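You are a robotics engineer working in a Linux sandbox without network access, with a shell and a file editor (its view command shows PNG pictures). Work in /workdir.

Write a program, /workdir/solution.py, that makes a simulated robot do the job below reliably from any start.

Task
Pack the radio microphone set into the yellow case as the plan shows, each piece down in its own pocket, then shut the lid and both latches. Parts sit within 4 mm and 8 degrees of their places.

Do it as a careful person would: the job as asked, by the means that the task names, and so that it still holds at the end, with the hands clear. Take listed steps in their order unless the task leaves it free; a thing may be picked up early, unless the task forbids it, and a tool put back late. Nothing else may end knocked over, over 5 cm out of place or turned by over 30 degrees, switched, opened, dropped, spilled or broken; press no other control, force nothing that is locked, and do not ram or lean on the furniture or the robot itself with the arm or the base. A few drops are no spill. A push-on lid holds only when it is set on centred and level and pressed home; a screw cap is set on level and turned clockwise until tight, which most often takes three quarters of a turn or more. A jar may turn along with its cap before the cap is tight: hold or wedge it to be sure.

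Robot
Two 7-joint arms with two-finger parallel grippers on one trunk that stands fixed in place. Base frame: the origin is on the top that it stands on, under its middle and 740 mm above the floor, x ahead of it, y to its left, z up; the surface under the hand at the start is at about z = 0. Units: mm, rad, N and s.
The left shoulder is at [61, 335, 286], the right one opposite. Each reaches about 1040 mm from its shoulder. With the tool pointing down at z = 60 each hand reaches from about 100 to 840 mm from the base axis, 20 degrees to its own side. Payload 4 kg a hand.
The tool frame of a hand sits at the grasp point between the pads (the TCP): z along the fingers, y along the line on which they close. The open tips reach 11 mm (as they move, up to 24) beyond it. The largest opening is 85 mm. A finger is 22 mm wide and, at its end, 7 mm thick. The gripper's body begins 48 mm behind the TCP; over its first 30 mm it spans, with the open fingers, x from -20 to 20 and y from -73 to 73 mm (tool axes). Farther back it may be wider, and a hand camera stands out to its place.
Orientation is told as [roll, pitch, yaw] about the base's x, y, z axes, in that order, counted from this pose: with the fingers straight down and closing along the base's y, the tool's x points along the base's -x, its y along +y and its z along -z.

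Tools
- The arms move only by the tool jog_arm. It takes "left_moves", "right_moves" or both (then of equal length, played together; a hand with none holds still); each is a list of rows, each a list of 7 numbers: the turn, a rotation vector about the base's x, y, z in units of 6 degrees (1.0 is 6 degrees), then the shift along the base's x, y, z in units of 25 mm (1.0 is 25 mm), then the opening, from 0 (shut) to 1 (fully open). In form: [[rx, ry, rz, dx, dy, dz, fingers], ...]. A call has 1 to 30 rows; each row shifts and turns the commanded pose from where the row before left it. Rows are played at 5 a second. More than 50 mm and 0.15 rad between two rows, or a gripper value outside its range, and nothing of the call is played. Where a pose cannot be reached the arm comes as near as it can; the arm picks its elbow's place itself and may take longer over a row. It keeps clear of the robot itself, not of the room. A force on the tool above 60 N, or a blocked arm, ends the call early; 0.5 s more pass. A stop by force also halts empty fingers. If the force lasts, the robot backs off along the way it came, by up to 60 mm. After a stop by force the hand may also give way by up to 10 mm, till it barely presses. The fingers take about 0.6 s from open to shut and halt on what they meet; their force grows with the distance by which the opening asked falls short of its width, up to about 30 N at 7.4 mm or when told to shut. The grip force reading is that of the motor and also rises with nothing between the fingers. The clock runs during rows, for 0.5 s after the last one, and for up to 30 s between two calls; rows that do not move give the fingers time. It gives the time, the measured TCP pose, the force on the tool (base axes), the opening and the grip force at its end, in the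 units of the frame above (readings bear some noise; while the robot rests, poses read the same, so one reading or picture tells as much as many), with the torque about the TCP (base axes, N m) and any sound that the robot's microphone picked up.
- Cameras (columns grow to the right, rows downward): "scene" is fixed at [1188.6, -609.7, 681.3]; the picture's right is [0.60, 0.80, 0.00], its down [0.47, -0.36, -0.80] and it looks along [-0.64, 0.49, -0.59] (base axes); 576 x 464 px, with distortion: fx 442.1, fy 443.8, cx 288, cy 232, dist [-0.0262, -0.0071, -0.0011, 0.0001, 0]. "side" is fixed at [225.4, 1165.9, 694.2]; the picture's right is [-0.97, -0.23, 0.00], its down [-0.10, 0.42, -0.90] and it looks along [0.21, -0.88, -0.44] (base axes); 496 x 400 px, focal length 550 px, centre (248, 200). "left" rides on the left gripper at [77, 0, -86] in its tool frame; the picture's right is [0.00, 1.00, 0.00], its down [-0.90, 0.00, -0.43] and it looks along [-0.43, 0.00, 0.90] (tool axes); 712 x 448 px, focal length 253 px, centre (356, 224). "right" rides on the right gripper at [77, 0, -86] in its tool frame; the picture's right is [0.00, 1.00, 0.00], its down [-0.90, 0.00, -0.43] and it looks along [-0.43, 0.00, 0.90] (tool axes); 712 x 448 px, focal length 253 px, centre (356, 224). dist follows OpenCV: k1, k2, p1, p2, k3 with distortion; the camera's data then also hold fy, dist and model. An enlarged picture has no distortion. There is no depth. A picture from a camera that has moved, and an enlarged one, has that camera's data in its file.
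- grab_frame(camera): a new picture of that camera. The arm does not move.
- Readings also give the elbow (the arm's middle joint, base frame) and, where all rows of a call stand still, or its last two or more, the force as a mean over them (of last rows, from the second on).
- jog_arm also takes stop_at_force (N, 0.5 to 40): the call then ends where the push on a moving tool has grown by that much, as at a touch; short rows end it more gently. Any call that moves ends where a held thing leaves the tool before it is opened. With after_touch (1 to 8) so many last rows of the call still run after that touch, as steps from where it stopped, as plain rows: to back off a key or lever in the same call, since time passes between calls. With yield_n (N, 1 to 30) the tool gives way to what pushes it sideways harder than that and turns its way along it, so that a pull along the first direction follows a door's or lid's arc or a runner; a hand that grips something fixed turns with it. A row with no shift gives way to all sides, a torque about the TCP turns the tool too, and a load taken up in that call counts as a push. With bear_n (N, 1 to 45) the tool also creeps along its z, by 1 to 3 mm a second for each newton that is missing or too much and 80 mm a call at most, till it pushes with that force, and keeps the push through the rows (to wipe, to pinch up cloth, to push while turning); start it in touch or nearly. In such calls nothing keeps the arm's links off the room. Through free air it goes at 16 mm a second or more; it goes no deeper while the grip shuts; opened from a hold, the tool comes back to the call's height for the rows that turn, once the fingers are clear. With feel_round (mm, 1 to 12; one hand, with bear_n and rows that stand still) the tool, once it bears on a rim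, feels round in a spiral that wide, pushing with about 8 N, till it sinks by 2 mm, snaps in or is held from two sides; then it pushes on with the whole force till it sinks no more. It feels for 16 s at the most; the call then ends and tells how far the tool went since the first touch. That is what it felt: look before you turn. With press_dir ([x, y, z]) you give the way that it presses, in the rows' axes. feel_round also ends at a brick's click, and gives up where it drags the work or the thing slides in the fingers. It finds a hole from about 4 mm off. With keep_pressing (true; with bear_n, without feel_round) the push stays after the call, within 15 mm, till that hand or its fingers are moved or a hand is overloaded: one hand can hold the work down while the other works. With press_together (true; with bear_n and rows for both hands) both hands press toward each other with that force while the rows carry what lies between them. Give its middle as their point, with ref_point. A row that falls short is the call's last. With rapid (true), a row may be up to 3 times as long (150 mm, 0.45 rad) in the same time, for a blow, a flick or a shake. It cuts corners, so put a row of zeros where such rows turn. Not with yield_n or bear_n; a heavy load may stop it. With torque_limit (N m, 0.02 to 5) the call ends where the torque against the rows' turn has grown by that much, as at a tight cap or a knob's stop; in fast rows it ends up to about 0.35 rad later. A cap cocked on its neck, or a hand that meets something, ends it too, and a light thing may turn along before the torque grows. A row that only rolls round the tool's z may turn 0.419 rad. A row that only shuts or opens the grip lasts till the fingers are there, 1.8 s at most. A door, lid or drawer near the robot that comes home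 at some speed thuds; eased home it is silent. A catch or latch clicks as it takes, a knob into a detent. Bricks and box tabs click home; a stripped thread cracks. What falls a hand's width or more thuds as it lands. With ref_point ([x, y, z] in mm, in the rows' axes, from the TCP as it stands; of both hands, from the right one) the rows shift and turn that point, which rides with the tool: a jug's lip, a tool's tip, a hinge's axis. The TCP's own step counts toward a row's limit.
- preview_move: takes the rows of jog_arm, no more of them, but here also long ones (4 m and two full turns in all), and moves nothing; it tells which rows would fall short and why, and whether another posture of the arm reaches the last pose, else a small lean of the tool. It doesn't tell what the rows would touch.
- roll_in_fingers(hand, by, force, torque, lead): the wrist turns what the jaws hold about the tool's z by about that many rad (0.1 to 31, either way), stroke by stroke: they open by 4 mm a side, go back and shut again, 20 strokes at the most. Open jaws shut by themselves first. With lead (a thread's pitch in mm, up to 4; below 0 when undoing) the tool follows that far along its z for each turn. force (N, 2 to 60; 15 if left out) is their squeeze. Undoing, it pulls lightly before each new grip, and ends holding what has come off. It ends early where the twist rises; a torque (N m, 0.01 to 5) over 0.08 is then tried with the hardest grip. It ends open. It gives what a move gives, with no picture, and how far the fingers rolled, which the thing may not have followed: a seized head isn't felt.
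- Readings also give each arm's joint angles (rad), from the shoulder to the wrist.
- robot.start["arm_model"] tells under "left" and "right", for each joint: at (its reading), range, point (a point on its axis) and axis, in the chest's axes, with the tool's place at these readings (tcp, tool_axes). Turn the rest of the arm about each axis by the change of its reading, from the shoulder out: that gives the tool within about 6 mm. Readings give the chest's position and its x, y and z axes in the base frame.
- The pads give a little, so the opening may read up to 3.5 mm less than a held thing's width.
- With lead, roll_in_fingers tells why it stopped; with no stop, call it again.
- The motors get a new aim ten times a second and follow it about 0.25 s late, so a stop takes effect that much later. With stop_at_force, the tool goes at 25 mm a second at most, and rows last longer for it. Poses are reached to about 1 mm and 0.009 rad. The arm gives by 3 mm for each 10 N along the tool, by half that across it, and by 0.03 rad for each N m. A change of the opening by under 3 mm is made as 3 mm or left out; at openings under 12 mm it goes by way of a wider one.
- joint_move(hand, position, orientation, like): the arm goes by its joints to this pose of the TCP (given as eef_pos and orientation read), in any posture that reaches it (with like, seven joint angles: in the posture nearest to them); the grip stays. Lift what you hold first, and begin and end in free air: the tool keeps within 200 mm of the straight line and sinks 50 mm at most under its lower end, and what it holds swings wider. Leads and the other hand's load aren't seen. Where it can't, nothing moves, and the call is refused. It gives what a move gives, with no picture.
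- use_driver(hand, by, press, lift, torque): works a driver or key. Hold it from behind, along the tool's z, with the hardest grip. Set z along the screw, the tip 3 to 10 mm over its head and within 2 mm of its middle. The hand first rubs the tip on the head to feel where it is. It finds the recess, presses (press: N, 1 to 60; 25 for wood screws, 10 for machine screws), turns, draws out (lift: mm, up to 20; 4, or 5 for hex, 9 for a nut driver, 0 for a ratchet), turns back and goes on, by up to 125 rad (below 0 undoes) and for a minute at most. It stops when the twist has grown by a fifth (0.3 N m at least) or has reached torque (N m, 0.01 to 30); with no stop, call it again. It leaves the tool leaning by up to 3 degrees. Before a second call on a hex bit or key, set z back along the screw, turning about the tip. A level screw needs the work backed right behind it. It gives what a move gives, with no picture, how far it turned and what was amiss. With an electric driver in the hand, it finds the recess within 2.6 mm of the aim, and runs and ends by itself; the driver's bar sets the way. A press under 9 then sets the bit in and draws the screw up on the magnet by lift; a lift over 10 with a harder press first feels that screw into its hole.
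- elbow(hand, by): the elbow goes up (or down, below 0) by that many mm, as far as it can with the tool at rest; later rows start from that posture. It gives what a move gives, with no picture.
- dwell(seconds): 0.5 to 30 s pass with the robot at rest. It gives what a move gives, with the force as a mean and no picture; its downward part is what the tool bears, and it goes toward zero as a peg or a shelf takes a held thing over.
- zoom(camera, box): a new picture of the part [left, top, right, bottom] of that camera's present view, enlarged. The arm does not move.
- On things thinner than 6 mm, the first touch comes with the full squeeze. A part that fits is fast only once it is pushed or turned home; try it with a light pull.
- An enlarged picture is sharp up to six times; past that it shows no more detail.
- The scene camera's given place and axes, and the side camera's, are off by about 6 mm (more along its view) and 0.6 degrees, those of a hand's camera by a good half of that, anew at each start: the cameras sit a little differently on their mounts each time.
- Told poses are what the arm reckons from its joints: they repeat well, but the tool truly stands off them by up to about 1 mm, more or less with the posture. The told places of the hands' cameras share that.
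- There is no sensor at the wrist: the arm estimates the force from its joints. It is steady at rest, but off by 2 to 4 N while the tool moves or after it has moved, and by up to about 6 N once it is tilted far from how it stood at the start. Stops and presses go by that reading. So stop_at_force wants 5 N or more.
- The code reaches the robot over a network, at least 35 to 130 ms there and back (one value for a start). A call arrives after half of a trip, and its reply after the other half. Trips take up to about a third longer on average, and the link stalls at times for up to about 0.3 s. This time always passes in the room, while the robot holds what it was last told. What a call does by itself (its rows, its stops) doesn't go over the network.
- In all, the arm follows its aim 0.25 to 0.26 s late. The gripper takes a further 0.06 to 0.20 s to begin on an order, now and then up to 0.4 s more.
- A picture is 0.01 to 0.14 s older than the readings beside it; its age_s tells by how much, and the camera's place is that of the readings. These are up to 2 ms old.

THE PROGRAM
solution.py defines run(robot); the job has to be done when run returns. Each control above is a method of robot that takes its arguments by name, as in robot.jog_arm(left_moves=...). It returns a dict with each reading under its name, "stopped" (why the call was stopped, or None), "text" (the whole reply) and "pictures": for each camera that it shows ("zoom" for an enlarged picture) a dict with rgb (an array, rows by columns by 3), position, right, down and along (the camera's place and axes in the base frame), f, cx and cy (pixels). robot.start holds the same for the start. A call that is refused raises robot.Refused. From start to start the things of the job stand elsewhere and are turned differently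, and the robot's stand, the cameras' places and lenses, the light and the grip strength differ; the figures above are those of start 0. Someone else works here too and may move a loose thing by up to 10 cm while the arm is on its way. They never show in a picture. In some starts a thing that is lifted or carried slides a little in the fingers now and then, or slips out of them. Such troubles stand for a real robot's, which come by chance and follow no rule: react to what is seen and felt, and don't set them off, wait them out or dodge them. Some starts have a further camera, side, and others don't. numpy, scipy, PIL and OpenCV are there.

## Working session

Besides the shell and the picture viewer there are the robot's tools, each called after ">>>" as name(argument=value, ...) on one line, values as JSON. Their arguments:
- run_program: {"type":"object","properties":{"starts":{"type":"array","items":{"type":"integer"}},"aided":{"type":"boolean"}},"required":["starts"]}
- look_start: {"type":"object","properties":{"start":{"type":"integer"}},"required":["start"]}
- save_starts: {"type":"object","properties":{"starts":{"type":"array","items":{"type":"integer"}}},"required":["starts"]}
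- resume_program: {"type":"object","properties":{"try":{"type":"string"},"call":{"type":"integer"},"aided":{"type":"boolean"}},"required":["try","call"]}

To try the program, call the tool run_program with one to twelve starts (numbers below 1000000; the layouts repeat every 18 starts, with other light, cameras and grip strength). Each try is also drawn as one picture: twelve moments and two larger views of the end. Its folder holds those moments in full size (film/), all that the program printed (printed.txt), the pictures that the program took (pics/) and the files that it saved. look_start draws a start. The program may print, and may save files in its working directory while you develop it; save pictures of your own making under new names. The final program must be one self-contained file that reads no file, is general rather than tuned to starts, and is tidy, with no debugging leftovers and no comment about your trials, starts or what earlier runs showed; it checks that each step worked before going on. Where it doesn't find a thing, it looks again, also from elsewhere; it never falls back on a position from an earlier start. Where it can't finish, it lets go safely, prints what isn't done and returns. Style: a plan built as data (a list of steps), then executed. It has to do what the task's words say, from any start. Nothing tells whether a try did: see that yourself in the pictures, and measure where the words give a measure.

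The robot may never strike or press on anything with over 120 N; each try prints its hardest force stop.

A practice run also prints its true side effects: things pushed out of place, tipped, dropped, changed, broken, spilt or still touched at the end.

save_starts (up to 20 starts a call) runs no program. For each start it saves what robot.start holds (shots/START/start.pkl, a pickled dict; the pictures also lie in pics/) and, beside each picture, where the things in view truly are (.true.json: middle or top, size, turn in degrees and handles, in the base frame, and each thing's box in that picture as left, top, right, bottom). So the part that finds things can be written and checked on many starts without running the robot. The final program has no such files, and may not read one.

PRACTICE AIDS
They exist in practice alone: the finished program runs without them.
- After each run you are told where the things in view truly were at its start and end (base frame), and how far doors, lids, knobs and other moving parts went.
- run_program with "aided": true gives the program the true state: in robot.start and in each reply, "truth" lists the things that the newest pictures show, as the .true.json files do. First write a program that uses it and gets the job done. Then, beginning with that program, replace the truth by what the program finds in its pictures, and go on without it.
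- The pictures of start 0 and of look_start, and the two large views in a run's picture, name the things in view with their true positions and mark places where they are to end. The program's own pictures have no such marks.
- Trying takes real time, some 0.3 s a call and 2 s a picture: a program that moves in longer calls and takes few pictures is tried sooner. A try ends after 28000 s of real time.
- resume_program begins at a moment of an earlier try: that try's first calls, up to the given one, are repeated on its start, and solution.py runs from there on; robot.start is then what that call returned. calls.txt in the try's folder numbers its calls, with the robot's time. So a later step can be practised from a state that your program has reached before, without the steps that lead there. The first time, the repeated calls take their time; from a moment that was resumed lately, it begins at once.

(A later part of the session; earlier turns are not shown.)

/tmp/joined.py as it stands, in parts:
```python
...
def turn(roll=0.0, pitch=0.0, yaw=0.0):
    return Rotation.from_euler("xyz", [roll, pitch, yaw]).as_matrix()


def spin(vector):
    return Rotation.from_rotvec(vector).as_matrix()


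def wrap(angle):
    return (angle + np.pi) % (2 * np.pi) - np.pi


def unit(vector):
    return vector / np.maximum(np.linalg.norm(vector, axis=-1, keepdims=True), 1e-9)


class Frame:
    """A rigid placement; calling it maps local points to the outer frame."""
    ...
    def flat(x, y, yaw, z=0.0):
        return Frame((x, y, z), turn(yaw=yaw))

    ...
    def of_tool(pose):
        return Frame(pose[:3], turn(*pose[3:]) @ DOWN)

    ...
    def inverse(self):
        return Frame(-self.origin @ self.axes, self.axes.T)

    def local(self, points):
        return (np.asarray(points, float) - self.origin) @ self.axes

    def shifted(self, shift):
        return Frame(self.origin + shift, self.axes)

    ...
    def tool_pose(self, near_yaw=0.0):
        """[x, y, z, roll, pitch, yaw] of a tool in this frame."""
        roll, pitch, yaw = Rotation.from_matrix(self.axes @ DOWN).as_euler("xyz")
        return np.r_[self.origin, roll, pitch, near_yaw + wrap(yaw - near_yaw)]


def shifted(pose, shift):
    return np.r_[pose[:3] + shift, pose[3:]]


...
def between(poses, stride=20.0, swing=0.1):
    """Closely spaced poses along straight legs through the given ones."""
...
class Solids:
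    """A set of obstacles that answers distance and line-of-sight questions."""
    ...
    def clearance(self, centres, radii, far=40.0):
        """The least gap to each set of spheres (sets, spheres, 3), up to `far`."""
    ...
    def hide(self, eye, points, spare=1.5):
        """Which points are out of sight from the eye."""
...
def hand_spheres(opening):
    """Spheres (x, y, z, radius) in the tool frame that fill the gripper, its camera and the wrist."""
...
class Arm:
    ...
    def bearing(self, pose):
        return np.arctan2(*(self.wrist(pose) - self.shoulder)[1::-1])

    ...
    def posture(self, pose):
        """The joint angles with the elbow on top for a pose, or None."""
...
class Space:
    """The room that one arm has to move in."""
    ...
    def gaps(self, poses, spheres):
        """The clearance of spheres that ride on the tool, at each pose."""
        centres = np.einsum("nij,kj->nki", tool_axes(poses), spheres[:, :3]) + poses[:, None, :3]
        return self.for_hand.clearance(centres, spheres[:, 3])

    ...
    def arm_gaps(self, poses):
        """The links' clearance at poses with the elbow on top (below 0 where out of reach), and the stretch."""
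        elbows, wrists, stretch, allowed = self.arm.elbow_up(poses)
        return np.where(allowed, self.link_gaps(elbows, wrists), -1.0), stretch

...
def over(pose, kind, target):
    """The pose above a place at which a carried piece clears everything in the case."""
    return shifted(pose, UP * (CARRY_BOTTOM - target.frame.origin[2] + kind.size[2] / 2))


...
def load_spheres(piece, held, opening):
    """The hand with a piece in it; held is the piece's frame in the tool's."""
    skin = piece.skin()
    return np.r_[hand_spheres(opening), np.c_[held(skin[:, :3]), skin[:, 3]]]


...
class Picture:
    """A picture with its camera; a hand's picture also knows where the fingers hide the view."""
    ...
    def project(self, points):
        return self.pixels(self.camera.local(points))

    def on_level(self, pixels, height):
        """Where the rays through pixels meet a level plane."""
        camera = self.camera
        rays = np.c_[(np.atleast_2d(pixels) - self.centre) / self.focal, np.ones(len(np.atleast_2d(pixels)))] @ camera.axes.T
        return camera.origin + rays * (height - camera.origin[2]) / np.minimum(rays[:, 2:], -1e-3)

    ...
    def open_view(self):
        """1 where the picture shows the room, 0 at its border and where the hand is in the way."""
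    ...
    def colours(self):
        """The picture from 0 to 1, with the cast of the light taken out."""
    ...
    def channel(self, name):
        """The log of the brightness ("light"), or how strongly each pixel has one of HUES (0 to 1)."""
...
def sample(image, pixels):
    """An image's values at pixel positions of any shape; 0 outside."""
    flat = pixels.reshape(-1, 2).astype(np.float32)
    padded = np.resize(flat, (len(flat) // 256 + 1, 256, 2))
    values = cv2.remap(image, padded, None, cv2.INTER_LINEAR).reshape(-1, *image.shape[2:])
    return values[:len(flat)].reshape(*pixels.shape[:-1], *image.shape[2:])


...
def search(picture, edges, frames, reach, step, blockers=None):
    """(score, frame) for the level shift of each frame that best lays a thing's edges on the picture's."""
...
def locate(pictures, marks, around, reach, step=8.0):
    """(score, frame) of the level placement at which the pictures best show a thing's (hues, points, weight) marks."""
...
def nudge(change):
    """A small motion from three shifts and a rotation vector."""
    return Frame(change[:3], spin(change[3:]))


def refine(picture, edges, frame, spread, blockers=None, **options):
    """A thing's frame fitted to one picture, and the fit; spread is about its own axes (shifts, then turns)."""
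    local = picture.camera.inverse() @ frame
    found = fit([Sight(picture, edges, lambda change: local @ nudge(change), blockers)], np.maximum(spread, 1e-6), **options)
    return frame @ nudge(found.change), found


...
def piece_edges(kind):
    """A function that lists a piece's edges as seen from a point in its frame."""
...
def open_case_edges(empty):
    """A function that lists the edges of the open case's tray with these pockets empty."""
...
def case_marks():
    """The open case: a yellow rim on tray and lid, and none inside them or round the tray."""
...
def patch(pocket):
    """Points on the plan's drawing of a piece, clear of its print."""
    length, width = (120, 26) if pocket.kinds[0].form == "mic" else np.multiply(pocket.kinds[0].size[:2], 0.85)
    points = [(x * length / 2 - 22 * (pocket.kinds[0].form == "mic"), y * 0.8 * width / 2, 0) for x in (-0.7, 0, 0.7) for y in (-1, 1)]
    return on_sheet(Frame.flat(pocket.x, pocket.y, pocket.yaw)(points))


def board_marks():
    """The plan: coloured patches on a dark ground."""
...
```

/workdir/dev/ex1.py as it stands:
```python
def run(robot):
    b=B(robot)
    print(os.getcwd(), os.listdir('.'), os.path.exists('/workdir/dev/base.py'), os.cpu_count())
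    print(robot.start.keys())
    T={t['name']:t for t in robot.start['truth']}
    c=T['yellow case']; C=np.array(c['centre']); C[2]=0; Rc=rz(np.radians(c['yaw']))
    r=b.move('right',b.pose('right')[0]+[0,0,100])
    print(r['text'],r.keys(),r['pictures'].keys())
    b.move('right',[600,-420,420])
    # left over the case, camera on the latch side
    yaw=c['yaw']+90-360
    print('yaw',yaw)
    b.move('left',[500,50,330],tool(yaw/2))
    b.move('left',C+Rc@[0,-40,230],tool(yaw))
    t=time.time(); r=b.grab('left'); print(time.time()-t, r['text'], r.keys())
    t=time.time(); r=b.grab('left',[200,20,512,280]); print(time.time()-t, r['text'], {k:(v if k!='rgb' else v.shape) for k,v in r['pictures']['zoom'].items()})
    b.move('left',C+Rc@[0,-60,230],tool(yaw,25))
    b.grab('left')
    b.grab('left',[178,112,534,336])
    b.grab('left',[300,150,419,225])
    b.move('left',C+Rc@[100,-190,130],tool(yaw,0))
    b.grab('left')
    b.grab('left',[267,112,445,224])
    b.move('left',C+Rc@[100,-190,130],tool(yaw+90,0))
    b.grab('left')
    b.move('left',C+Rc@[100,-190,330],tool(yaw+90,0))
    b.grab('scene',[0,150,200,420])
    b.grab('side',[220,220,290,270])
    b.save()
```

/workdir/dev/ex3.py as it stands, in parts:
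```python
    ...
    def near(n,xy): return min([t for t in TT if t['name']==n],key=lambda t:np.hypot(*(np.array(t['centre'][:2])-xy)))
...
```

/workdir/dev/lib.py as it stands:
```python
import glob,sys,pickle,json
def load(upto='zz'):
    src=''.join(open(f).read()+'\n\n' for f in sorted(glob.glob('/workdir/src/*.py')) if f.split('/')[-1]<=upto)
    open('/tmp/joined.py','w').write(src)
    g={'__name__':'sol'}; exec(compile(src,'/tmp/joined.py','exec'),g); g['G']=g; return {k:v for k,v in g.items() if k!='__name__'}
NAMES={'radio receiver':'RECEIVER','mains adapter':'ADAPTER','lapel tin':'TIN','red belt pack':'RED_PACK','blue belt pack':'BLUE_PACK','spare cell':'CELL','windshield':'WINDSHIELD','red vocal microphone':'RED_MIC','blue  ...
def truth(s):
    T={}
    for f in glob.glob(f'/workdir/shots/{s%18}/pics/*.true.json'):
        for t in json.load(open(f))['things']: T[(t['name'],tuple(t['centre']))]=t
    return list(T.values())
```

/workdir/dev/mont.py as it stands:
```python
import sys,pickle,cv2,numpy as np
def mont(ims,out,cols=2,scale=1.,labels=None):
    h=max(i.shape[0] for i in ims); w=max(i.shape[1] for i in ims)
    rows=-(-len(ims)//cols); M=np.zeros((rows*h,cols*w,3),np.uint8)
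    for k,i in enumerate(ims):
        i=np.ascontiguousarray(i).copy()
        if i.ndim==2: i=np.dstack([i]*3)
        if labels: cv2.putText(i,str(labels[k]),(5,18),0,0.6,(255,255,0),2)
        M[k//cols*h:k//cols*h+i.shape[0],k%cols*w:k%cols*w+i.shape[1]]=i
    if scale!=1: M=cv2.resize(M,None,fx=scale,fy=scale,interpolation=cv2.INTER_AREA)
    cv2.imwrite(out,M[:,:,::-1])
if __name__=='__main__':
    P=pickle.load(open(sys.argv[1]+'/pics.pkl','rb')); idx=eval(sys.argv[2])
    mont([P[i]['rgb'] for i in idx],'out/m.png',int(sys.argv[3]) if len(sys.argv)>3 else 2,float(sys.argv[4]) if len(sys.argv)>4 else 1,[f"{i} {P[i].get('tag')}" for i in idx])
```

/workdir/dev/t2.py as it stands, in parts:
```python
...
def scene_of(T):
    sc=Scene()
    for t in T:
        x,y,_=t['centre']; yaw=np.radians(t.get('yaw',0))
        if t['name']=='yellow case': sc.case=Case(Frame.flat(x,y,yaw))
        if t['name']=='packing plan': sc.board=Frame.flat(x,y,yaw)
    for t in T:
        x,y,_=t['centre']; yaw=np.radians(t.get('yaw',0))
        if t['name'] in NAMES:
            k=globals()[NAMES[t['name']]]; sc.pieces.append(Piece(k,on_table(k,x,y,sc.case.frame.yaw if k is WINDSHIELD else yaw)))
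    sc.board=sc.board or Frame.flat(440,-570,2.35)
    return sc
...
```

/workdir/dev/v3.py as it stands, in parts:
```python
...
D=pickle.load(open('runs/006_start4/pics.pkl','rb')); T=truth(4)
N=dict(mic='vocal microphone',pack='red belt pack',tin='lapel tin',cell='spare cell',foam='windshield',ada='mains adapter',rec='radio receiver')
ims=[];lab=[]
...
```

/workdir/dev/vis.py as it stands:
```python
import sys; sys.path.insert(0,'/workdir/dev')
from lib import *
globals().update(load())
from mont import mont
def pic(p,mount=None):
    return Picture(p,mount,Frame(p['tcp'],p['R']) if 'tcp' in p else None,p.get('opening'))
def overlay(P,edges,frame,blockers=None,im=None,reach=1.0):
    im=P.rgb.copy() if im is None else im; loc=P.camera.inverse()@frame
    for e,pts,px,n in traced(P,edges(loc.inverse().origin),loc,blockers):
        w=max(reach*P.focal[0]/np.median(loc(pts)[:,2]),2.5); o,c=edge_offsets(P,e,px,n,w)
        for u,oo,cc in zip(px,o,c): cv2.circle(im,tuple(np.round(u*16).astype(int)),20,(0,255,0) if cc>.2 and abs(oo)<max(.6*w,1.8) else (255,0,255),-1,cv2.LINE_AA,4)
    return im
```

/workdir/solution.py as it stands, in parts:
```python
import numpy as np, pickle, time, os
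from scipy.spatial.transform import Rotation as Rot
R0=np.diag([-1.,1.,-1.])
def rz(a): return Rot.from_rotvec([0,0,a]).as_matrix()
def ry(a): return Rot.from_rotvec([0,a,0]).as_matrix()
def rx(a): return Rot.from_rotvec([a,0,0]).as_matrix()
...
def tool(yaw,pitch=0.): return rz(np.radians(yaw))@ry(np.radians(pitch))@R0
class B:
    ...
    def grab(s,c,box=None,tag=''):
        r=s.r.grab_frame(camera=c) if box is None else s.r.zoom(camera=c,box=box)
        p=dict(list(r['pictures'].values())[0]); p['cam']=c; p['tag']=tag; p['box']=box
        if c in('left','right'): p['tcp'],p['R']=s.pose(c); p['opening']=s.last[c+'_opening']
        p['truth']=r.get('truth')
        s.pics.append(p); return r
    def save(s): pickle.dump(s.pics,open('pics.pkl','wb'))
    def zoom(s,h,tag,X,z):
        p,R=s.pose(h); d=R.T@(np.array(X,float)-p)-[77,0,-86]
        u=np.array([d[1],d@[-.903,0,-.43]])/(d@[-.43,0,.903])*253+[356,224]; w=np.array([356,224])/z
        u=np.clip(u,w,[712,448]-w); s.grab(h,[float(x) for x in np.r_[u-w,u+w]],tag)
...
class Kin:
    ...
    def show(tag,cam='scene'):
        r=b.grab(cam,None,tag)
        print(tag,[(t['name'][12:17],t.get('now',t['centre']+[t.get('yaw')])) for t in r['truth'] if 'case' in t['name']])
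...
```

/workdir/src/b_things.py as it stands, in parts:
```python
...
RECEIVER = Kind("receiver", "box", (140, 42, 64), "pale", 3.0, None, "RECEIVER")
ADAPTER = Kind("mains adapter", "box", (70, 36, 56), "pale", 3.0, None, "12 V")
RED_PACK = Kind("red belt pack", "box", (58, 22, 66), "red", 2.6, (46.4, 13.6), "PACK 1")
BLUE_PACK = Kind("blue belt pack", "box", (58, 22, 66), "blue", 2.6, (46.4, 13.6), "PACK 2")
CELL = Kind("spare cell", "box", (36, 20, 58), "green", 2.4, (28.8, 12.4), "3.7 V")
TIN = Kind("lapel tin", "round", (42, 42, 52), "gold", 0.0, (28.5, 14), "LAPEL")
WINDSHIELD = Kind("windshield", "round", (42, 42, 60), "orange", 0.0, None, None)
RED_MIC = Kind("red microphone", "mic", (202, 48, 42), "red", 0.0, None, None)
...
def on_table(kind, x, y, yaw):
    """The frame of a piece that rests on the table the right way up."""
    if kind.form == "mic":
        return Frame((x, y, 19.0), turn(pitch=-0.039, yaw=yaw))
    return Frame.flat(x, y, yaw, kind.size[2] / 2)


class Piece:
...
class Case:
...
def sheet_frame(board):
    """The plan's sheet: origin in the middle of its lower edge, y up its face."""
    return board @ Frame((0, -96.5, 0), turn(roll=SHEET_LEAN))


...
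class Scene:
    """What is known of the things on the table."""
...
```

```bash
cd /workdir && cat > src/0_head.py <<'EOF'
"""Packs the radio microphone set into the yellow case, then shuts the lid and both latches."""

import itertools
from collections import namedtuple

import cv2
import numpy as np
from PIL import Image, ImageDraw, ImageFont
from scipy.spatial.transform import Rotation
EOF
cat > src/g_finding.py <<'EOF'
# ---------------------------------------------------------------- finding things in pictures

Match = namedtuple("Match", "score frame")
SURE, LIKELY = 0.55, 0.3        # scores of a match that is believed, and of one that is worth a closer look


def hints(picture, tint):
    """Points over the table at which the picture shows a patch of this tint that could be a piece."""
    if tint == "pale":
        width = int(80 * picture.scale(picture.on_level(picture.centre, 35)[0])) | 1
        raised = cv2.morphologyEx(picture.channel("light"), cv2.MORPH_TOPHAT, np.ones((width, width), np.uint8))
        grey = picture.colours().min(2) > 0.7 * picture.colours().max(2)
        masks = [grey & (raised > level) for level in (0.5, 0.3, 0.17)]
    else:
        masks = [picture.channel(tint) > 0.35]
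    points = []
    for mask in masks:
        mask = cv2.morphologyEx((mask * picture.open_view()).astype(np.uint8), cv2.MORPH_CLOSE, np.ones((3, 3), np.uint8))
        _, _, stats, centres = cv2.connectedComponentsWithStats(mask)
        for (_, _, width, height, area), centre in zip(stats[1:], centres[1:]):
            point = picture.on_level(centre, 55 if tint == "pale" else 30)[0]
            scale = picture.scale(point)
            steep = unit(picture.camera.origin - point)[2] > 0.45
            fits = area > max(130 * scale ** 2, 14, 0.2 * width * height) and max(width, height) < 220 * scale
            if steep and fits and all(np.linalg.norm(point - other) > 14 for other in points):
                points.append(point)
    return points


def rests(kind, fallen):
    """The frames in which a piece can rest on level ground at the origin: the right way up, or fallen over."""
    length, width, height = kind.size
    if not fallen:
        ways = [(on_table(kind, 0, 0, 0), {"mic": 360, "box": 180, "round": 180 if kind.label else 1}[kind.form])]
    elif kind.form == "mic":
        ways = []
    else:
        ways = [(Frame((0, 0, length / 2), turn(pitch=np.pi / 2)), 360), (Frame((0, 0, height / 2), turn(roll=np.pi)), 180)]
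        ways += [(Frame((0, 0, width / 2), turn(roll=np.pi / 2)), 360)] * (kind.form == "box")
    step = min(12.0, 800 / length)
    return [Frame.flat(0, 0, yaw) @ frame for frame, span in ways for yaw in np.radians(np.arange(0, span, step))]


def likeness(picture, edges, frame, blockers):
    return search(picture, edges, [frame], 0, 1.0, blockers)[0][0]


def settle(picture, kind, frame, blockers, spread=(4, 4, 0, 0, 0, 0.12)):
    """A piece's frame fitted to the picture; spread is along and about the base's axes."""
    edges, camera = piece_edges(kind), picture.camera.inverse()

    def moved(change):
        return Frame(frame.origin + change[:3], spin(change[3:]) @ frame.axes)

    found = moved(fit([Sight(picture, edges, lambda change: camera @ moved(change), blockers)], np.maximum(spread, 1e-6)).change)
    return Match(likeness(picture, edges, found, blockers), found)


def match(picture, kind, near, reach, blockers, fallen=False, ground=0.0):
    """The best match for a piece of this kind near a point."""
    frames = [frame.shifted((*near[:2], ground)) for frame in rests(kind, fallen)]
    step = max(3.0, reach / 6, 2 / picture.scale(near))
    found = search(picture, piece_edges(kind), frames, reach, step, blockers)[:4] if frames else []
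    return max((settle(picture, kind, frame, blockers) for _, frame in found), key=lambda m: m.score, default=Match(0.0, None))


def ink(image):
    """The print in a picture of a label, cropped and at a standard size, with mean 0 and norm 1."""
    rows, columns = (np.flatnonzero(np.sort(image, axis=axis).take(-2, axis=axis) > 0.45 * image.max()) for axis in (1, 0))
    if min(len(rows), len(columns)) < 4:
        return np.zeros((16, 64))
    image = cv2.resize(image[rows[0]:rows[-1] + 1, columns[0]:columns[-1] + 1], (64, 16), interpolation=cv2.INTER_AREA)
    image = cv2.GaussianBlur(image, (0, 0), 1.3)
    return (image - image.mean()) / max(np.linalg.norm(image - image.mean()), 1e-6)


def read_label(picture, kind, frame):
    """How well a piece's print matches as the frame stands, and turned half round."""
    length, width = np.subtract(kind.label or (58, 20), 2.5)
    x, y = np.meshgrid(np.arange(-length / 2, length / 2, 0.25), np.arange(width / 2, -width / 2, -0.25))
    face = sample(picture.colours(), picture.project(frame(np.dstack([x, y, np.full_like(x, kind.size[2] / 2)])))).mean(2)
    seen = ink(np.maximum(np.percentile(face, 75) - face, 0))
    sheet = Image.new("L", (400, 80))
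    ImageDraw.Draw(sheet).text((10, 5), kind.text, 255, ImageFont.load_default(48), stroke_width=1)
    printed = ink(np.asarray(sheet, np.float32))
    return (seen * printed).sum(), (seen[::-1, ::-1] * printed).sum()


def see_case(picture, case, empty, blockers):
    """The open case's frame fitted to a picture, or None where the picture does not show it there."""
    frame, found = refine(picture, open_case_edges(empty), case, (5, 5, 0.7, 0.003, 0.003, 0.03), blockers, reaches=(5, 3, 2, 1.2, 1))
    return Frame.flat(*frame.origin[:2], frame.yaw) if found.count > 25 and found.support > 0.45 else None


def hunt_case(picture, near, reach, empty, blockers=None):
    """The open case's frame, wherever it stands within reach of a point, or None."""
    _, rough = locate([picture], case_marks(), near, reach)
    frames = [rough @ Frame.flat(0, 0, yaw) for yaw in np.radians(np.arange(-4, 4.1, 1))]
    return see_case(picture, search(picture, open_case_edges(empty), frames, 15, 3, blockers)[0][1], empty, blockers)


def calibrate(case, pictures):
    """The case's frame and each camera's true seat, from lists of pictures of the open case, and the fit."""
    edges = open_case_edges(POCKETS)

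    def tray(change):
        return case @ Frame.flat(*change[:3])

    def sight(picture, index):
        own = slice(3 + 6 * index, 9 + 6 * index)
        return Sight(picture, edges, lambda change: (picture.told @ nudge(change[own])).inverse() @ tray(change), None)

    sights = [sight(picture, index) for index, own in enumerate(pictures) for picture in own]
    found = fit(sights, [8, 8, 0.03] + [3.5, 3.5, 3.5, 0.007, 0.007, 0.007] * len(pictures), (10, 7, 5, 3, 2, 1.2, 1))
    return tray(found.change), [nudge(change) for change in found.change[3:].reshape(-1, 6)], found
EOF
cat > src/h_hand.py <<'EOF'
# ---------------------------------------------------------------- the hands

ROW_SHIFT, ROW_TURN, MOST_ROWS = 46.0, 0.14, 30
TOUCH = 8.0     # the growth of force that counts as a touch


class Setback(Exception):
    """Something did not go as it should; the step can be tried anew."""


def eased(a, b, stride):
    """Poses from a to b, one for each row, that start and end slowly."""
    turned = Rotation.from_euler("xyz", [a[3:], (a[3:] + b[3:]) / 2])
    swing = max(np.linalg.norm(b[3:] - a[3:]), 2 * (turned[1] * turned[0].inv()).magnitude())
    count = int(np.ceil(max(1.5 * np.linalg.norm(b[:3] - a[:3]) / stride, 1.7 * swing / ROW_TURN, 1)))
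    share = np.arange(1, count + 1) / count
    return a + np.outer(share ** 2 * (3 - 2 * share), b - a)


class Hand:
    """One arm with its gripper and camera; aim is the commanded pose, pose the measured one."""

    def __init__(self, robot, side):
        self.robot, self.side = robot, side
        self.arm = Arm(side, robot.start)
        self.aim = np.zeros(6)
        self.read(robot.start)
        self.aim, self.grip, self.mount = self.pose, FULL_OPENING, Frame()
        self.first_picture = self.picture(robot.start["pictures"][side])
        self.lens = self.tool.inverse() @ self.first_picture.told
        self.field = cv2.erode(self.first_picture.open_view(), np.ones((31, 31), np.uint8))
        self.park = np.r_[self.arm.shoulder + (200, 270 * np.sign(self.arm.shoulder[1]), 100), 0, 0, 0]
        self.park[5] = wrap(self.arm.bearing(self.park) + np.pi)
        self.parked = self.arm.solids(self.arm.posture(self.park), FULL_OPENING)

    def read(self, reply):
        side = self.side
        self.tool = Frame.of_tool(np.r_[reply[f"{side}_eef_pos"], reply[f"{side}_orientation"]])
        self.pose = self.tool.tool_pose(self.aim[5])
        self.joints = np.array(reply[f"{side}_joint angles"])
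        self.opening = reply[f"{side}_opening"]
        self.force = np.array(reply[f"{side}_contact_force"])
        self.stopped, self.heard = reply.get("stopped"), str(reply.get("heard"))

    def play(self, poses, **options):
        """Runs one row for each pose; False if the robot stopped on the way."""
        for first in range(0, len(poses), MOST_ROWS):
            part = np.r_[self.aim[None], poses[first:first + MOST_ROWS]]
            turns = Rotation.from_euler("xyz", part[:, 3:])
            rows = np.c_[(turns[1:] * turns[:-1].inv()).as_rotvec() / np.radians(6), np.diff(part[:, :3], axis=0) / 25,
                         np.full(len(part) - 1, self.grip / FULL_OPENING)]
            reply = self.robot.jog_arm(**{f"{self.side}_moves": rows.tolist()}, **options)
            self.aim = part[-1]
            self.read(reply)
            if self.stopped:
                self.aim = self.pose
                return False
        return True

    def off(self, pose):
        """How far the tool stands from a pose, counting a turn as it shows 100 mm away."""
        return np.linalg.norm((self.pose - pose) * (1, 1, 1, 100, 100, 100))

    def go(self, *poses, stride=ROW_SHIFT, within=2.0):
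        """Moves through free air along straight legs."""
        legs = [(a, b) for a, b in zip((self.aim, *poses), poses) if np.abs(b - a).max() > 1e-6]
        through = not legs or self.play(np.concatenate([eased(a, b, stride) for a, b in legs]))
        if through and self.off(poses[-1]) > within:
            self.aim = self.pose
            through = self.play(eased(self.aim, poses[-1], stride))
        if not through or self.off(poses[-1]) > 5:
            self.aim = self.pose
            raise Setback(f"the {self.side} hand did not get through: {self.stopped or 'it fell short'}")

    def feel(self, pose, force=TOUCH):
        """Moves slowly toward a pose till the hand touches something; gives how far short it ended."""
        self.play(between([self.aim, pose], stride=5.0)[1:], stop_at_force=force)
        return np.linalg.norm(self.pose[:3] - pose[:3])

    def fingers(self, opening):
        self.grip = float(np.clip(opening, 0, FULL_OPENING))
        self.play([self.aim])

    def jump(self, pose):
        """Goes to a pose by the joints, into the posture with the elbow on top; False if it cannot."""
        like = self.arm.posture(pose)
        try:
            reply = self.robot.joint_move(hand=self.side, position=pose[:3].tolist(), orientation=wrap(pose[3:]).tolist(),
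                                          like=like.tolist())
        except self.robot.Refused:
            return False
        self.aim = pose
        self.read(reply)
        self.aim = self.pose
        return self.off(pose) < 10 and np.abs(self.joints - like).max() < 0.8

    def eye(self, pose):
        return Frame.of_tool(pose) @ self.lens @ self.mount

    def picture(self, shot):
        return Picture(shot, self.mount, self.tool, self.opening)

    def look(self, centre=None, radius=0.0):
        """A new picture; given a ball, one that is enlarged to show it."""
        wide = self.first_picture
        if centre is not None:
            corners = np.array(list(itertools.product((-1, 1), repeat=3))) * (radius, radius, 0.4 * radius)
            pixels = wide.pixels(self.eye(self.pose).local(centre) + corners)
            half = wide.size / 2 * np.clip((np.ptp(pixels, axis=0) / wide.size).max(), 1 / 6, 1)
            if half[0] < 0.4 * wide.size[0]:
                middle = np.clip((pixels.min(0) + pixels.max(0)) / 2, half, wide.size - half)
                box = np.r_[middle - half, middle + half].tolist()
                return self.picture(self.robot.zoom(camera=self.side, box=box)["pictures"]["zoom"])
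        return self.picture(self.robot.grab_frame(camera=self.side)["pictures"][self.side])

    def shares(self, pose, points, facing, near, blockers):
        """How well (0 to 1) the camera shows each point from a pose; it shows best from within near."""
        eye = self.eye(pose)
        seen = eye.local(points)
        shares = (seen[:, 2] > 60) * sample(self.field, self.first_picture.pixels(seen))
        shares *= np.clip(near / np.linalg.norm(seen, axis=1), 0, 1) ** 2 * np.clip((unit(eye.origin - points) @ facing - 0.5) / 0.3, 0, 1)
        shares[shares > 0] *= ~blockers.hide(eye.origin, points[shares > 0])
        return shares
EOF
cat > src/i_workplace.py <<'EOF'
# ---------------------------------------------------------------- getting about and looking round

SAFE_HEIGHT = 400.0     # above the open lid and the plan


class Workplace:
    """The two hands and what they have seen. One hand works while the other is parked."""

    def __init__(self, robot):
        self.robot = robot
        self.hands = [Hand(robot, side) for side in ("left", "right")]
        self.scene = Scene()
        self.wanted = {pocket: pocket.kinds[0] for pocket in POCKETS}
        self.dice = np.random.default_rng(1)

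    def other(self, hand):
        return self.hands[hand is self.hands[0]]

    def solids(self, hand, without=None):
        other = self.other(hand)
        return self.scene.solids(without) + other.arm.solids(other.joints, other.opening)

    def blockers(self, hand, without=None):
        """What can hide something from a hand's camera."""
        return Solids([solid for solid in self.solids(hand, without) if solid.name not in ("table", "foam")])

    def travel(self, hand, goal, load=None, held=None):
        """Takes a hand, with what it holds, to a pose by a clear route."""
        spheres = load_spheres(load, held, hand.opening) if load else hand_spheres(max(hand.opening, hand.grip))
        route = Space(hand.arm, self.solids(hand, load)).route(hand.joints, hand.aim, goal, spheres, loaded=bool(load))
        if route is None:
            raise Setback(f"the {hand.side} hand has no clear way")
        hand.go(*route.poses, stride=34.0 if load else ROW_SHIFT)

    def park(self, hand):
        if np.linalg.norm(hand.aim[:3] - hand.park[:3]) > 15:
            self.travel(hand, hand.park)
        if np.abs(hand.joints - hand.arm.posture(hand.park)).max() > 0.4:
            hand.jump(hand.park)

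    def visit(self, points, worth, heights, near, hands=None, facing=UP, suits=lambda pose: True):
        """Takes a hand to where it best sees these points; gives the hand and how well it sees each."""
        options = []
        for hand in hands or self.hands:
            solids = self.scene.solids() + self.other(hand).parked
            space, blockers = Space(hand.arm, solids), Solids([s for s in solids if s.name not in ("table", "foam")])
            count = 700
            aims = points[self.dice.choice(len(points), count, p=worth / worth.sum())]
            height = self.dice.uniform(*heights, count)
            poses = np.c_[aims[:, :2] + facing[:2] * height[:, None] + self.dice.normal(0, 0.4, (count, 2)) * height[:, None], height,
                          np.zeros(count), self.dice.uniform(-0.45, 0.5, count), self.dice.uniform(-np.pi, np.pi, count)]
            links, stretch = space.arm_gaps(poses)
            poses = poses[(links > 25) & (stretch > 260) & (stretch < 700) & np.array([suits(pose) for pose in poses])][:130]
            for pose in poses[space.gaps(poses, hand_spheres(FULL_OPENING)) > 35] if len(poses) else []:
                shares = hand.shares(pose, points, facing, near, blockers)
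                gain = shares @ worth / (1 + np.linalg.norm(pose[:3] - hand.aim[:3]) / 3000)
                options.append((gain, hand, pose, shares, space))
        for gain, hand, pose, shares, space in sorted(options, key=lambda option: -option[0])[:15]:
            route = gain > 0 and space.route(hand.joints, hand.aim, pose, hand_spheres(FULL_OPENING), detours=25)
            if route:
                self.park(self.other(hand))
                hand.grip = FULL_OPENING
                hand.go(*route.poses)
                return hand, shares
        raise Setback("no hand gets a view of the place")

    def empty_pockets(self):
        return [pocket for pocket in POCKETS if all(piece.pocket is not pocket for piece in self.scene.pieces)]

    def loose(self):
        return [piece for piece in self.scene.pieces if not piece.pocket]

    def missing(self):
        """The kinds of piece that are neither packed nor seen on the table."""
        kinds = list(THE_SET)
        for piece in self.scene.pieces:
            kinds.remove(piece.kind)
        return kinds

    def raise_hands(self):
        for hand in self.hands:
            if np.linalg.norm(hand.aim[:3] - hand.park[:3]) < 15:
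                continue
            reach = hand.aim[:2] - hand.arm.shoulder[:2]
            high = np.r_[hand.arm.shoulder[:2] + reach * min(1, 440 / np.linalg.norm(reach)), SAFE_HEIGHT + 50, hand.aim[3:]]
            for goal in (np.r_[hand.aim[:2], max(hand.aim[2], SAFE_HEIGHT - 20), hand.aim[3:]], high):
                hand.play(eased(hand.aim, goal, ROW_SHIFT))
                hand.aim = hand.pose
            if hand.pose[2] < SAFE_HEIGHT - 30 or not hand.jump(shifted(hand.park, 60 * UP)):
                raise Setback(f"the {hand.side} arm cannot take up its working posture")
            hand.go(np.r_[hand.park[:5], hand.aim[5]])

    def find_case(self):
        """Finds the case and the plan roughly from all cameras, then the case from above."""
        pictures = [hand.first_picture for hand in self.hands]
        pictures += [Picture(shot) for name, shot in self.robot.start["pictures"].items() if name not in ("left", "right")]
        pictures += [hand.look() for hand in self.hands]
        self.scene.case = Case(locate(pictures, case_marks(), (400, 0), 800)[1])
        self.scene.board = locate(pictures, board_marks(), (400, 0), 900)[1]
        points = self.scene.case.frame([(pocket.x, pocket.y, FOAM_TOP) for pocket in POCKETS])
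        hand, _ = self.visit(points, np.ones(len(points)), (SAFE_HEIGHT - 15, SAFE_HEIGHT + 30), 450)
        self.first_view = hand.look()
        frame = hunt_case(self.first_view, self.scene.case.frame.origin, 250, POCKETS)
        if frame is None:
            raise Setback("the case is not in sight")
        self.scene.case.frame = frame

    def calibrate_cameras(self):
        """Finds how each hand's camera truly sits, from views of the empty case."""
        case = self.scene.case
        points = case.frame([(pocket.x, pocket.y, FOAM_TOP) for pocket in POCKETS])
        pictures = {}
        for hand in sorted(self.hands, key=lambda hand: np.linalg.norm(hand.aim[:3] - case.frame.origin)):
            yaws = []
            for heights in ((250, 330), (150, 200), (150, 200)):
                self.visit(points, np.ones(len(points)), heights, 260, [hand],
                           suits=lambda pose: all(abs(wrap(pose[5] - yaw)) > 1.2 for yaw in yaws))
                yaws.append(hand.aim[5])
                pictures.setdefault(hand, []).append(hand.look(points.mean(0), 170))
        frame, mounts, found = calibrate(case.frame, list(pictures.values()))
        if found.support < 0.45:
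            self.find_case()
            raise Setback("the views of the case do not agree")
        case.frame = frame
        for hand, mount in zip(pictures, mounts):
            hand.mount = mount

    def read_plan(self):
        """Reads from the plan which of two like pieces goes where."""
        pairs = [pocket for pocket in POCKETS if len(pocket.kinds) > 1]
        sheet = sheet_frame(self.scene.board)
        points = self.scene.board(np.concatenate([patch(pocket) for pocket in POCKETS]))
        board, self.scene.board = self.scene.board, self.scene.board.shifted(-4 * sheet.axes[:, 2] * (1, 1, 0))
        hand, _ = self.visit(points, np.ones(len(points)), (250, SAFE_HEIGHT), 500, facing=sheet.axes[:, 2])
        picture = hand.look(points.mean(0), 250)
        score, board = locate([picture], board_marks(), board.origin, 200)
        board, found = refine(picture, sheet_edges, board, (6, 6, 0, 0, 0, 0.04), reaches=(8, 5, 3))
        if score < 0.3 or found.support < 0.35:
            raise Setback("the plan is not in sight")
        self.scene.board = board
        for pocket in pairs:
            pixels = picture.project(board(patch(pocket)))
            self.wanted[pocket] = max(pocket.kinds, key=lambda kind: sample(picture.channel(kind.tint), pixels).mean())
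        if len({self.wanted[pocket] for pocket in pairs}) < len(pairs):
            raise Setback("the plan cannot be read")

    def notice(self, hand, picture):
        """Takes a closer look at whatever in a picture could be a missing piece, and keeps what is one."""
        for tint in ("red", "blue", "green", "orange", "gold", "pale"):
            for point in hints(picture, tint):
                kinds = {kind for kind in self.missing() if kind.tint == tint or kind is TIN and tint == "pale"}
                blockers = self.blockers(hand)
                if not kinds or blockers.clearance(point[None, None], 0)[0] < 6 or blockers.hide(picture.camera.origin, point[None])[0]:
                    continue
                guess, kind = max(((match(picture, kind, point, 30 if kind.size[0] > 100 else 20, blockers), kind) for kind in kinds),
                                  key=lambda pair: pair[0].score)
                if guess.score > LIKELY:
                    self.identify(hand, kinds, guess.frame.origin, max(kind.size) / 2 + 25)

    def identify(self, hand, kinds, near, radius):
        picture, blockers = hand.look(near, radius), self.blockers(hand)
        found, kind = max(((match(picture, kind, near, 12, blockers), kind) for kind in kinds), key=lambda pair: pair[0].score)
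        frame = found.frame
        if kind.text:
            ahead, back = read_label(picture, kind, frame)
            frame = frame @ Frame.flat(0, 0, np.pi * (back > ahead))
        if found.score > SURE:
            self.scene.pieces.append(Piece(kind, frame))

    def survey(self, around=None, reach=450.0, views=8):
        """Looks over the table, from where it shows most that is not yet seen, till no piece is missing."""
        around = self.scene.case.frame.origin if around is None else around
        steps = np.linspace(-1.5 * reach, 1.5 * reach, 31)
        cells = np.array([(around[0] + x, around[1] + y, 40) for x in steps for y in steps if np.hypot(x, y) < 1.5 * reach])
        cells = cells[Solids(self.scene.solids()[1:]).clearance(cells[:, None], 0) > 15]
        worth = np.exp(-(np.linalg.norm(cells - around, axis=1) / reach) ** 2)
        for _ in range(views):
            if not self.missing():
                return
            hand, shares = self.visit(cells, worth, (230, SAFE_HEIGHT), 430)
            self.notice(hand, hand.look())
            worth = worth * (1 - 0.85 * shares)
        if self.missing():
            raise Setback("not found: " + ", ".join(kind.name for kind in self.missing()))
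EOF
cat > dev/debug.py <<'EOF'
# ================= development wrapper
import pickle as _pk, time as _time, traceback as _tb, functools as _ft
_N={'radio receiver':RECEIVER,'mains adapter':ADAPTER,'lapel tin':TIN,'red belt pack':RED_PACK,'blue belt pack':BLUE_PACK,'spare cell':CELL,'windshield':WINDSHIELD,'red vocal microphone':RED_MIC,'blue vocal microphone':BLUE_MIC}
class _D: pics=[]; truth=[]; t=0; calls=0; job=None; stack=[]
def _log(*a): print(f'[{_D.calls} {_D.t:.0f}s]',*a,flush=True)
class _R:
    def __init__(s,r): s.r=r; s.start=r.start; s.Refused=r.Refused; _D.truth=r.start.get('truth') or []
    def __getattr__(s,n):
        f=getattr(s.r,n)
        def g(**k):
            try: d=f(**k)
            except s.r.Refused as e: _log('REFUSED',n,e); raise
            _D.calls+=1; _D.t=d.get('time_s',_D.t)
            if d.get('truth') and n in('grab_frame','zoom'): _D.truth=d['truth']
            if d.get('stopped') and 'as much as was asked' not in d['stopped']: _log('  STOP',n,d['stopped'][:200])
            if d.get('heard'): _log('  HEARD',d['heard'])
            return d
        return g
_look=Hand.look
def _look2(self,*a,**k):
    p=_look(self,*a,**k)
    _D.pics.append(dict(jpg=cv2.imencode('.png',p.rgb)[1],position=p.told.origin,right=p.told.axes[:,0],down=p.told.axes[:,1],along=p.told.axes[:,2],f=p.focal[0],cx=p.centre[0]+.5,cy=p.centre[1]+.5,tcp=p.tool.origin,R=p.tool.axes,opening=p.opening,cam=self.side,truth=_D.truth,tag=_D.stack[-1] if _D.stack else '',call=_D.calls,mount=(self.mount.origin,self.mount.axes),state=_state()))
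    p.index=len(_D.pics)-1
    return p
Hand.look=_look2
def _state():
    j=_D.job
    if not j: return None
    s=j.scene; F=lambda f: None if f is None else (f.origin,f.axes)
    return dict(case=F(s.case and s.case.frame),lid=s.case and s.case.lid,board=F(s.board),pieces=[(p.kind.name,F(p.frame),p.pocket and POCKETS.index(p.pocket),F(p.seat)) for p in s.pieces],mounts=[F(h.mount) for h in j.hands],joints=[h.joints for h in j.hands],aims=[h.aim for h in j.hands])
def _vs(kind,frame):
    c=[t for t in _D.truth if _N.get(t['name']) is kind]
    if not c or frame is None: return ''
    t=min(c,key=lambda t:np.linalg.norm(frame.origin-t['centre']))
    return f"err {(frame.origin-t['centre']).round(1)} {np.degrees(wrap(frame.yaw-np.radians(t['yaw']))):.1f} tilt {t.get('tilt')}"
def _case(f):
    t=[t for t in _D.truth if t['name']=='yellow case']
    return f"case {f.origin[:2].round(1)} {np.degrees(f.yaw):.2f}"+(f" err {(f.origin-t[0]['centre'])[:2].round(1)} {np.degrees(wrap(f.yaw-np.radians(t[0]['yaw']))):.1f}" if t else '')
def _watch(owner,name,show=None,quiet=False):
    get=(lambda:owner[name]) if isinstance(owner,dict) else (lambda:getattr(owner,name))
    try: f=get()
    except (KeyError,AttributeError): return
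    def g(*a,**k):
        if a and isinstance(a[0],Workplace): _D.job=a[0]
        _D.stack.append(name); t0=_time.process_time()
        try: r=f(*a,**k)
        except Setback as e:
            if not getattr(e,'told',0): _log(name,'SETBACK',e); e.told=1
            raise
        finally: _D.stack.pop()
        m=show(r,*a,**k) if show else ''
        if m is not None and not quiet: _log(name,m,f'cpu {_time.process_time()-t0:.1f}' if _time.process_time()-t0>1.5 else '')
        return r
    owner.__setitem__(name,g) if isinstance(owner,dict) else setattr(owner,name,g)
_G=globals()
exec(open('/workdir/dev/watches.py').read())
_run=run
def run(robot):
    try: _run(_R(robot))
    except Exception: print(_tb.format_exc())
    finally: _pk.dump(_D.pics,open('pics.pkl','wb')); _log('END cpu',round(_time.process_time()),'pics',len(_D.pics))
EOF
cat > dev/watches.py <<'EOF'
_watch(Workplace,'raise_hands',lambda r,s:[h.joints.round(1).tolist() for h in s.hands])
_watch(Workplace,'find_case',lambda r,s:_case(s.scene.case.frame))
_watch(Workplace,'calibrate_cameras',lambda r,s:_case(s.scene.case.frame)+str([(h.mount.origin.round(1).tolist(),np.degrees(Rotation.from_matrix(h.mount.axes).as_rotvec()).round(2).tolist()) for h in s.hands]))
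_watch(_G,'calibrate',lambda r,*a:f'support {r[2].support:.2f} {r[2].count}')
_watch(Workplace,'read_plan',lambda r,s:f'{s.scene.board.origin.round()} {np.degrees(s.scene.board.yaw):.1f} '+str([(t['centre'],t['yaw']) for t in _D.truth if 'plan' in t['name']])+str(all(k is p.kinds[0] for p,k in s.wanted.items())))
_watch(Workplace,'visit',lambda r,s,*a,**k:f'{r[0].side} {r[0].aim[:3].round()} {np.degrees(r[0].aim[4:]).round()} share {r[1].mean():.2f}')
_watch(Workplace,'survey',lambda r,s,*a,**k:'')
_watch(Workplace,'notice',quiet=True)
_watch(Workplace,'identify',quiet=True)
_watch(_G,'match',lambda r,p,k,*a,**kw:f'  #{getattr(p,"index","")} {k.name} {r.score:.2f} {r.frame.origin.round() if r.frame else None} {_vs(k,r.frame)}' if _D.stack[-1]!='notice' else None)
_watch(_G,'read_label',lambda r,*a:f'  {np.round(r,2)}')
EOF
cat > dev/build.py <<'EOF'
import glob,sys
src='\n\n'.join(open(f).read().rstrip('\n')+'\n' for f in sorted(glob.glob('/workdir/src/*.py')))
src=src.replace("import Rotation\n\n\n#","import Rotation\n\n#")
for extra in sys.argv[1:]: src+='\n\n'+open('/workdir/dev/'+extra+'.py').read()
compile(src,'solution.py','exec'); open('/workdir/solution.py','w').write(src); print(len(src.splitlines()),'lines')
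EOF
cat > dev/only_survey.py <<'EOF'
def run(robot):
    w=Workplace(robot)
    for f in (w.raise_hands,w.find_case,w.calibrate_cameras,w.read_plan,w.survey):
        for k in range(2):
            try: f(); break
            except Setback as e: pass
    print([(p.kind.name,p.frame.origin.round().tolist()) for p in w.scene.pieces])
EOF
sed -i 's/^globals().update(load())/import time\nglobals().update(load())/' dev/vis.py dev/t2.py
python dev/build.py only_survey debug
```

```text
1581 lines
```

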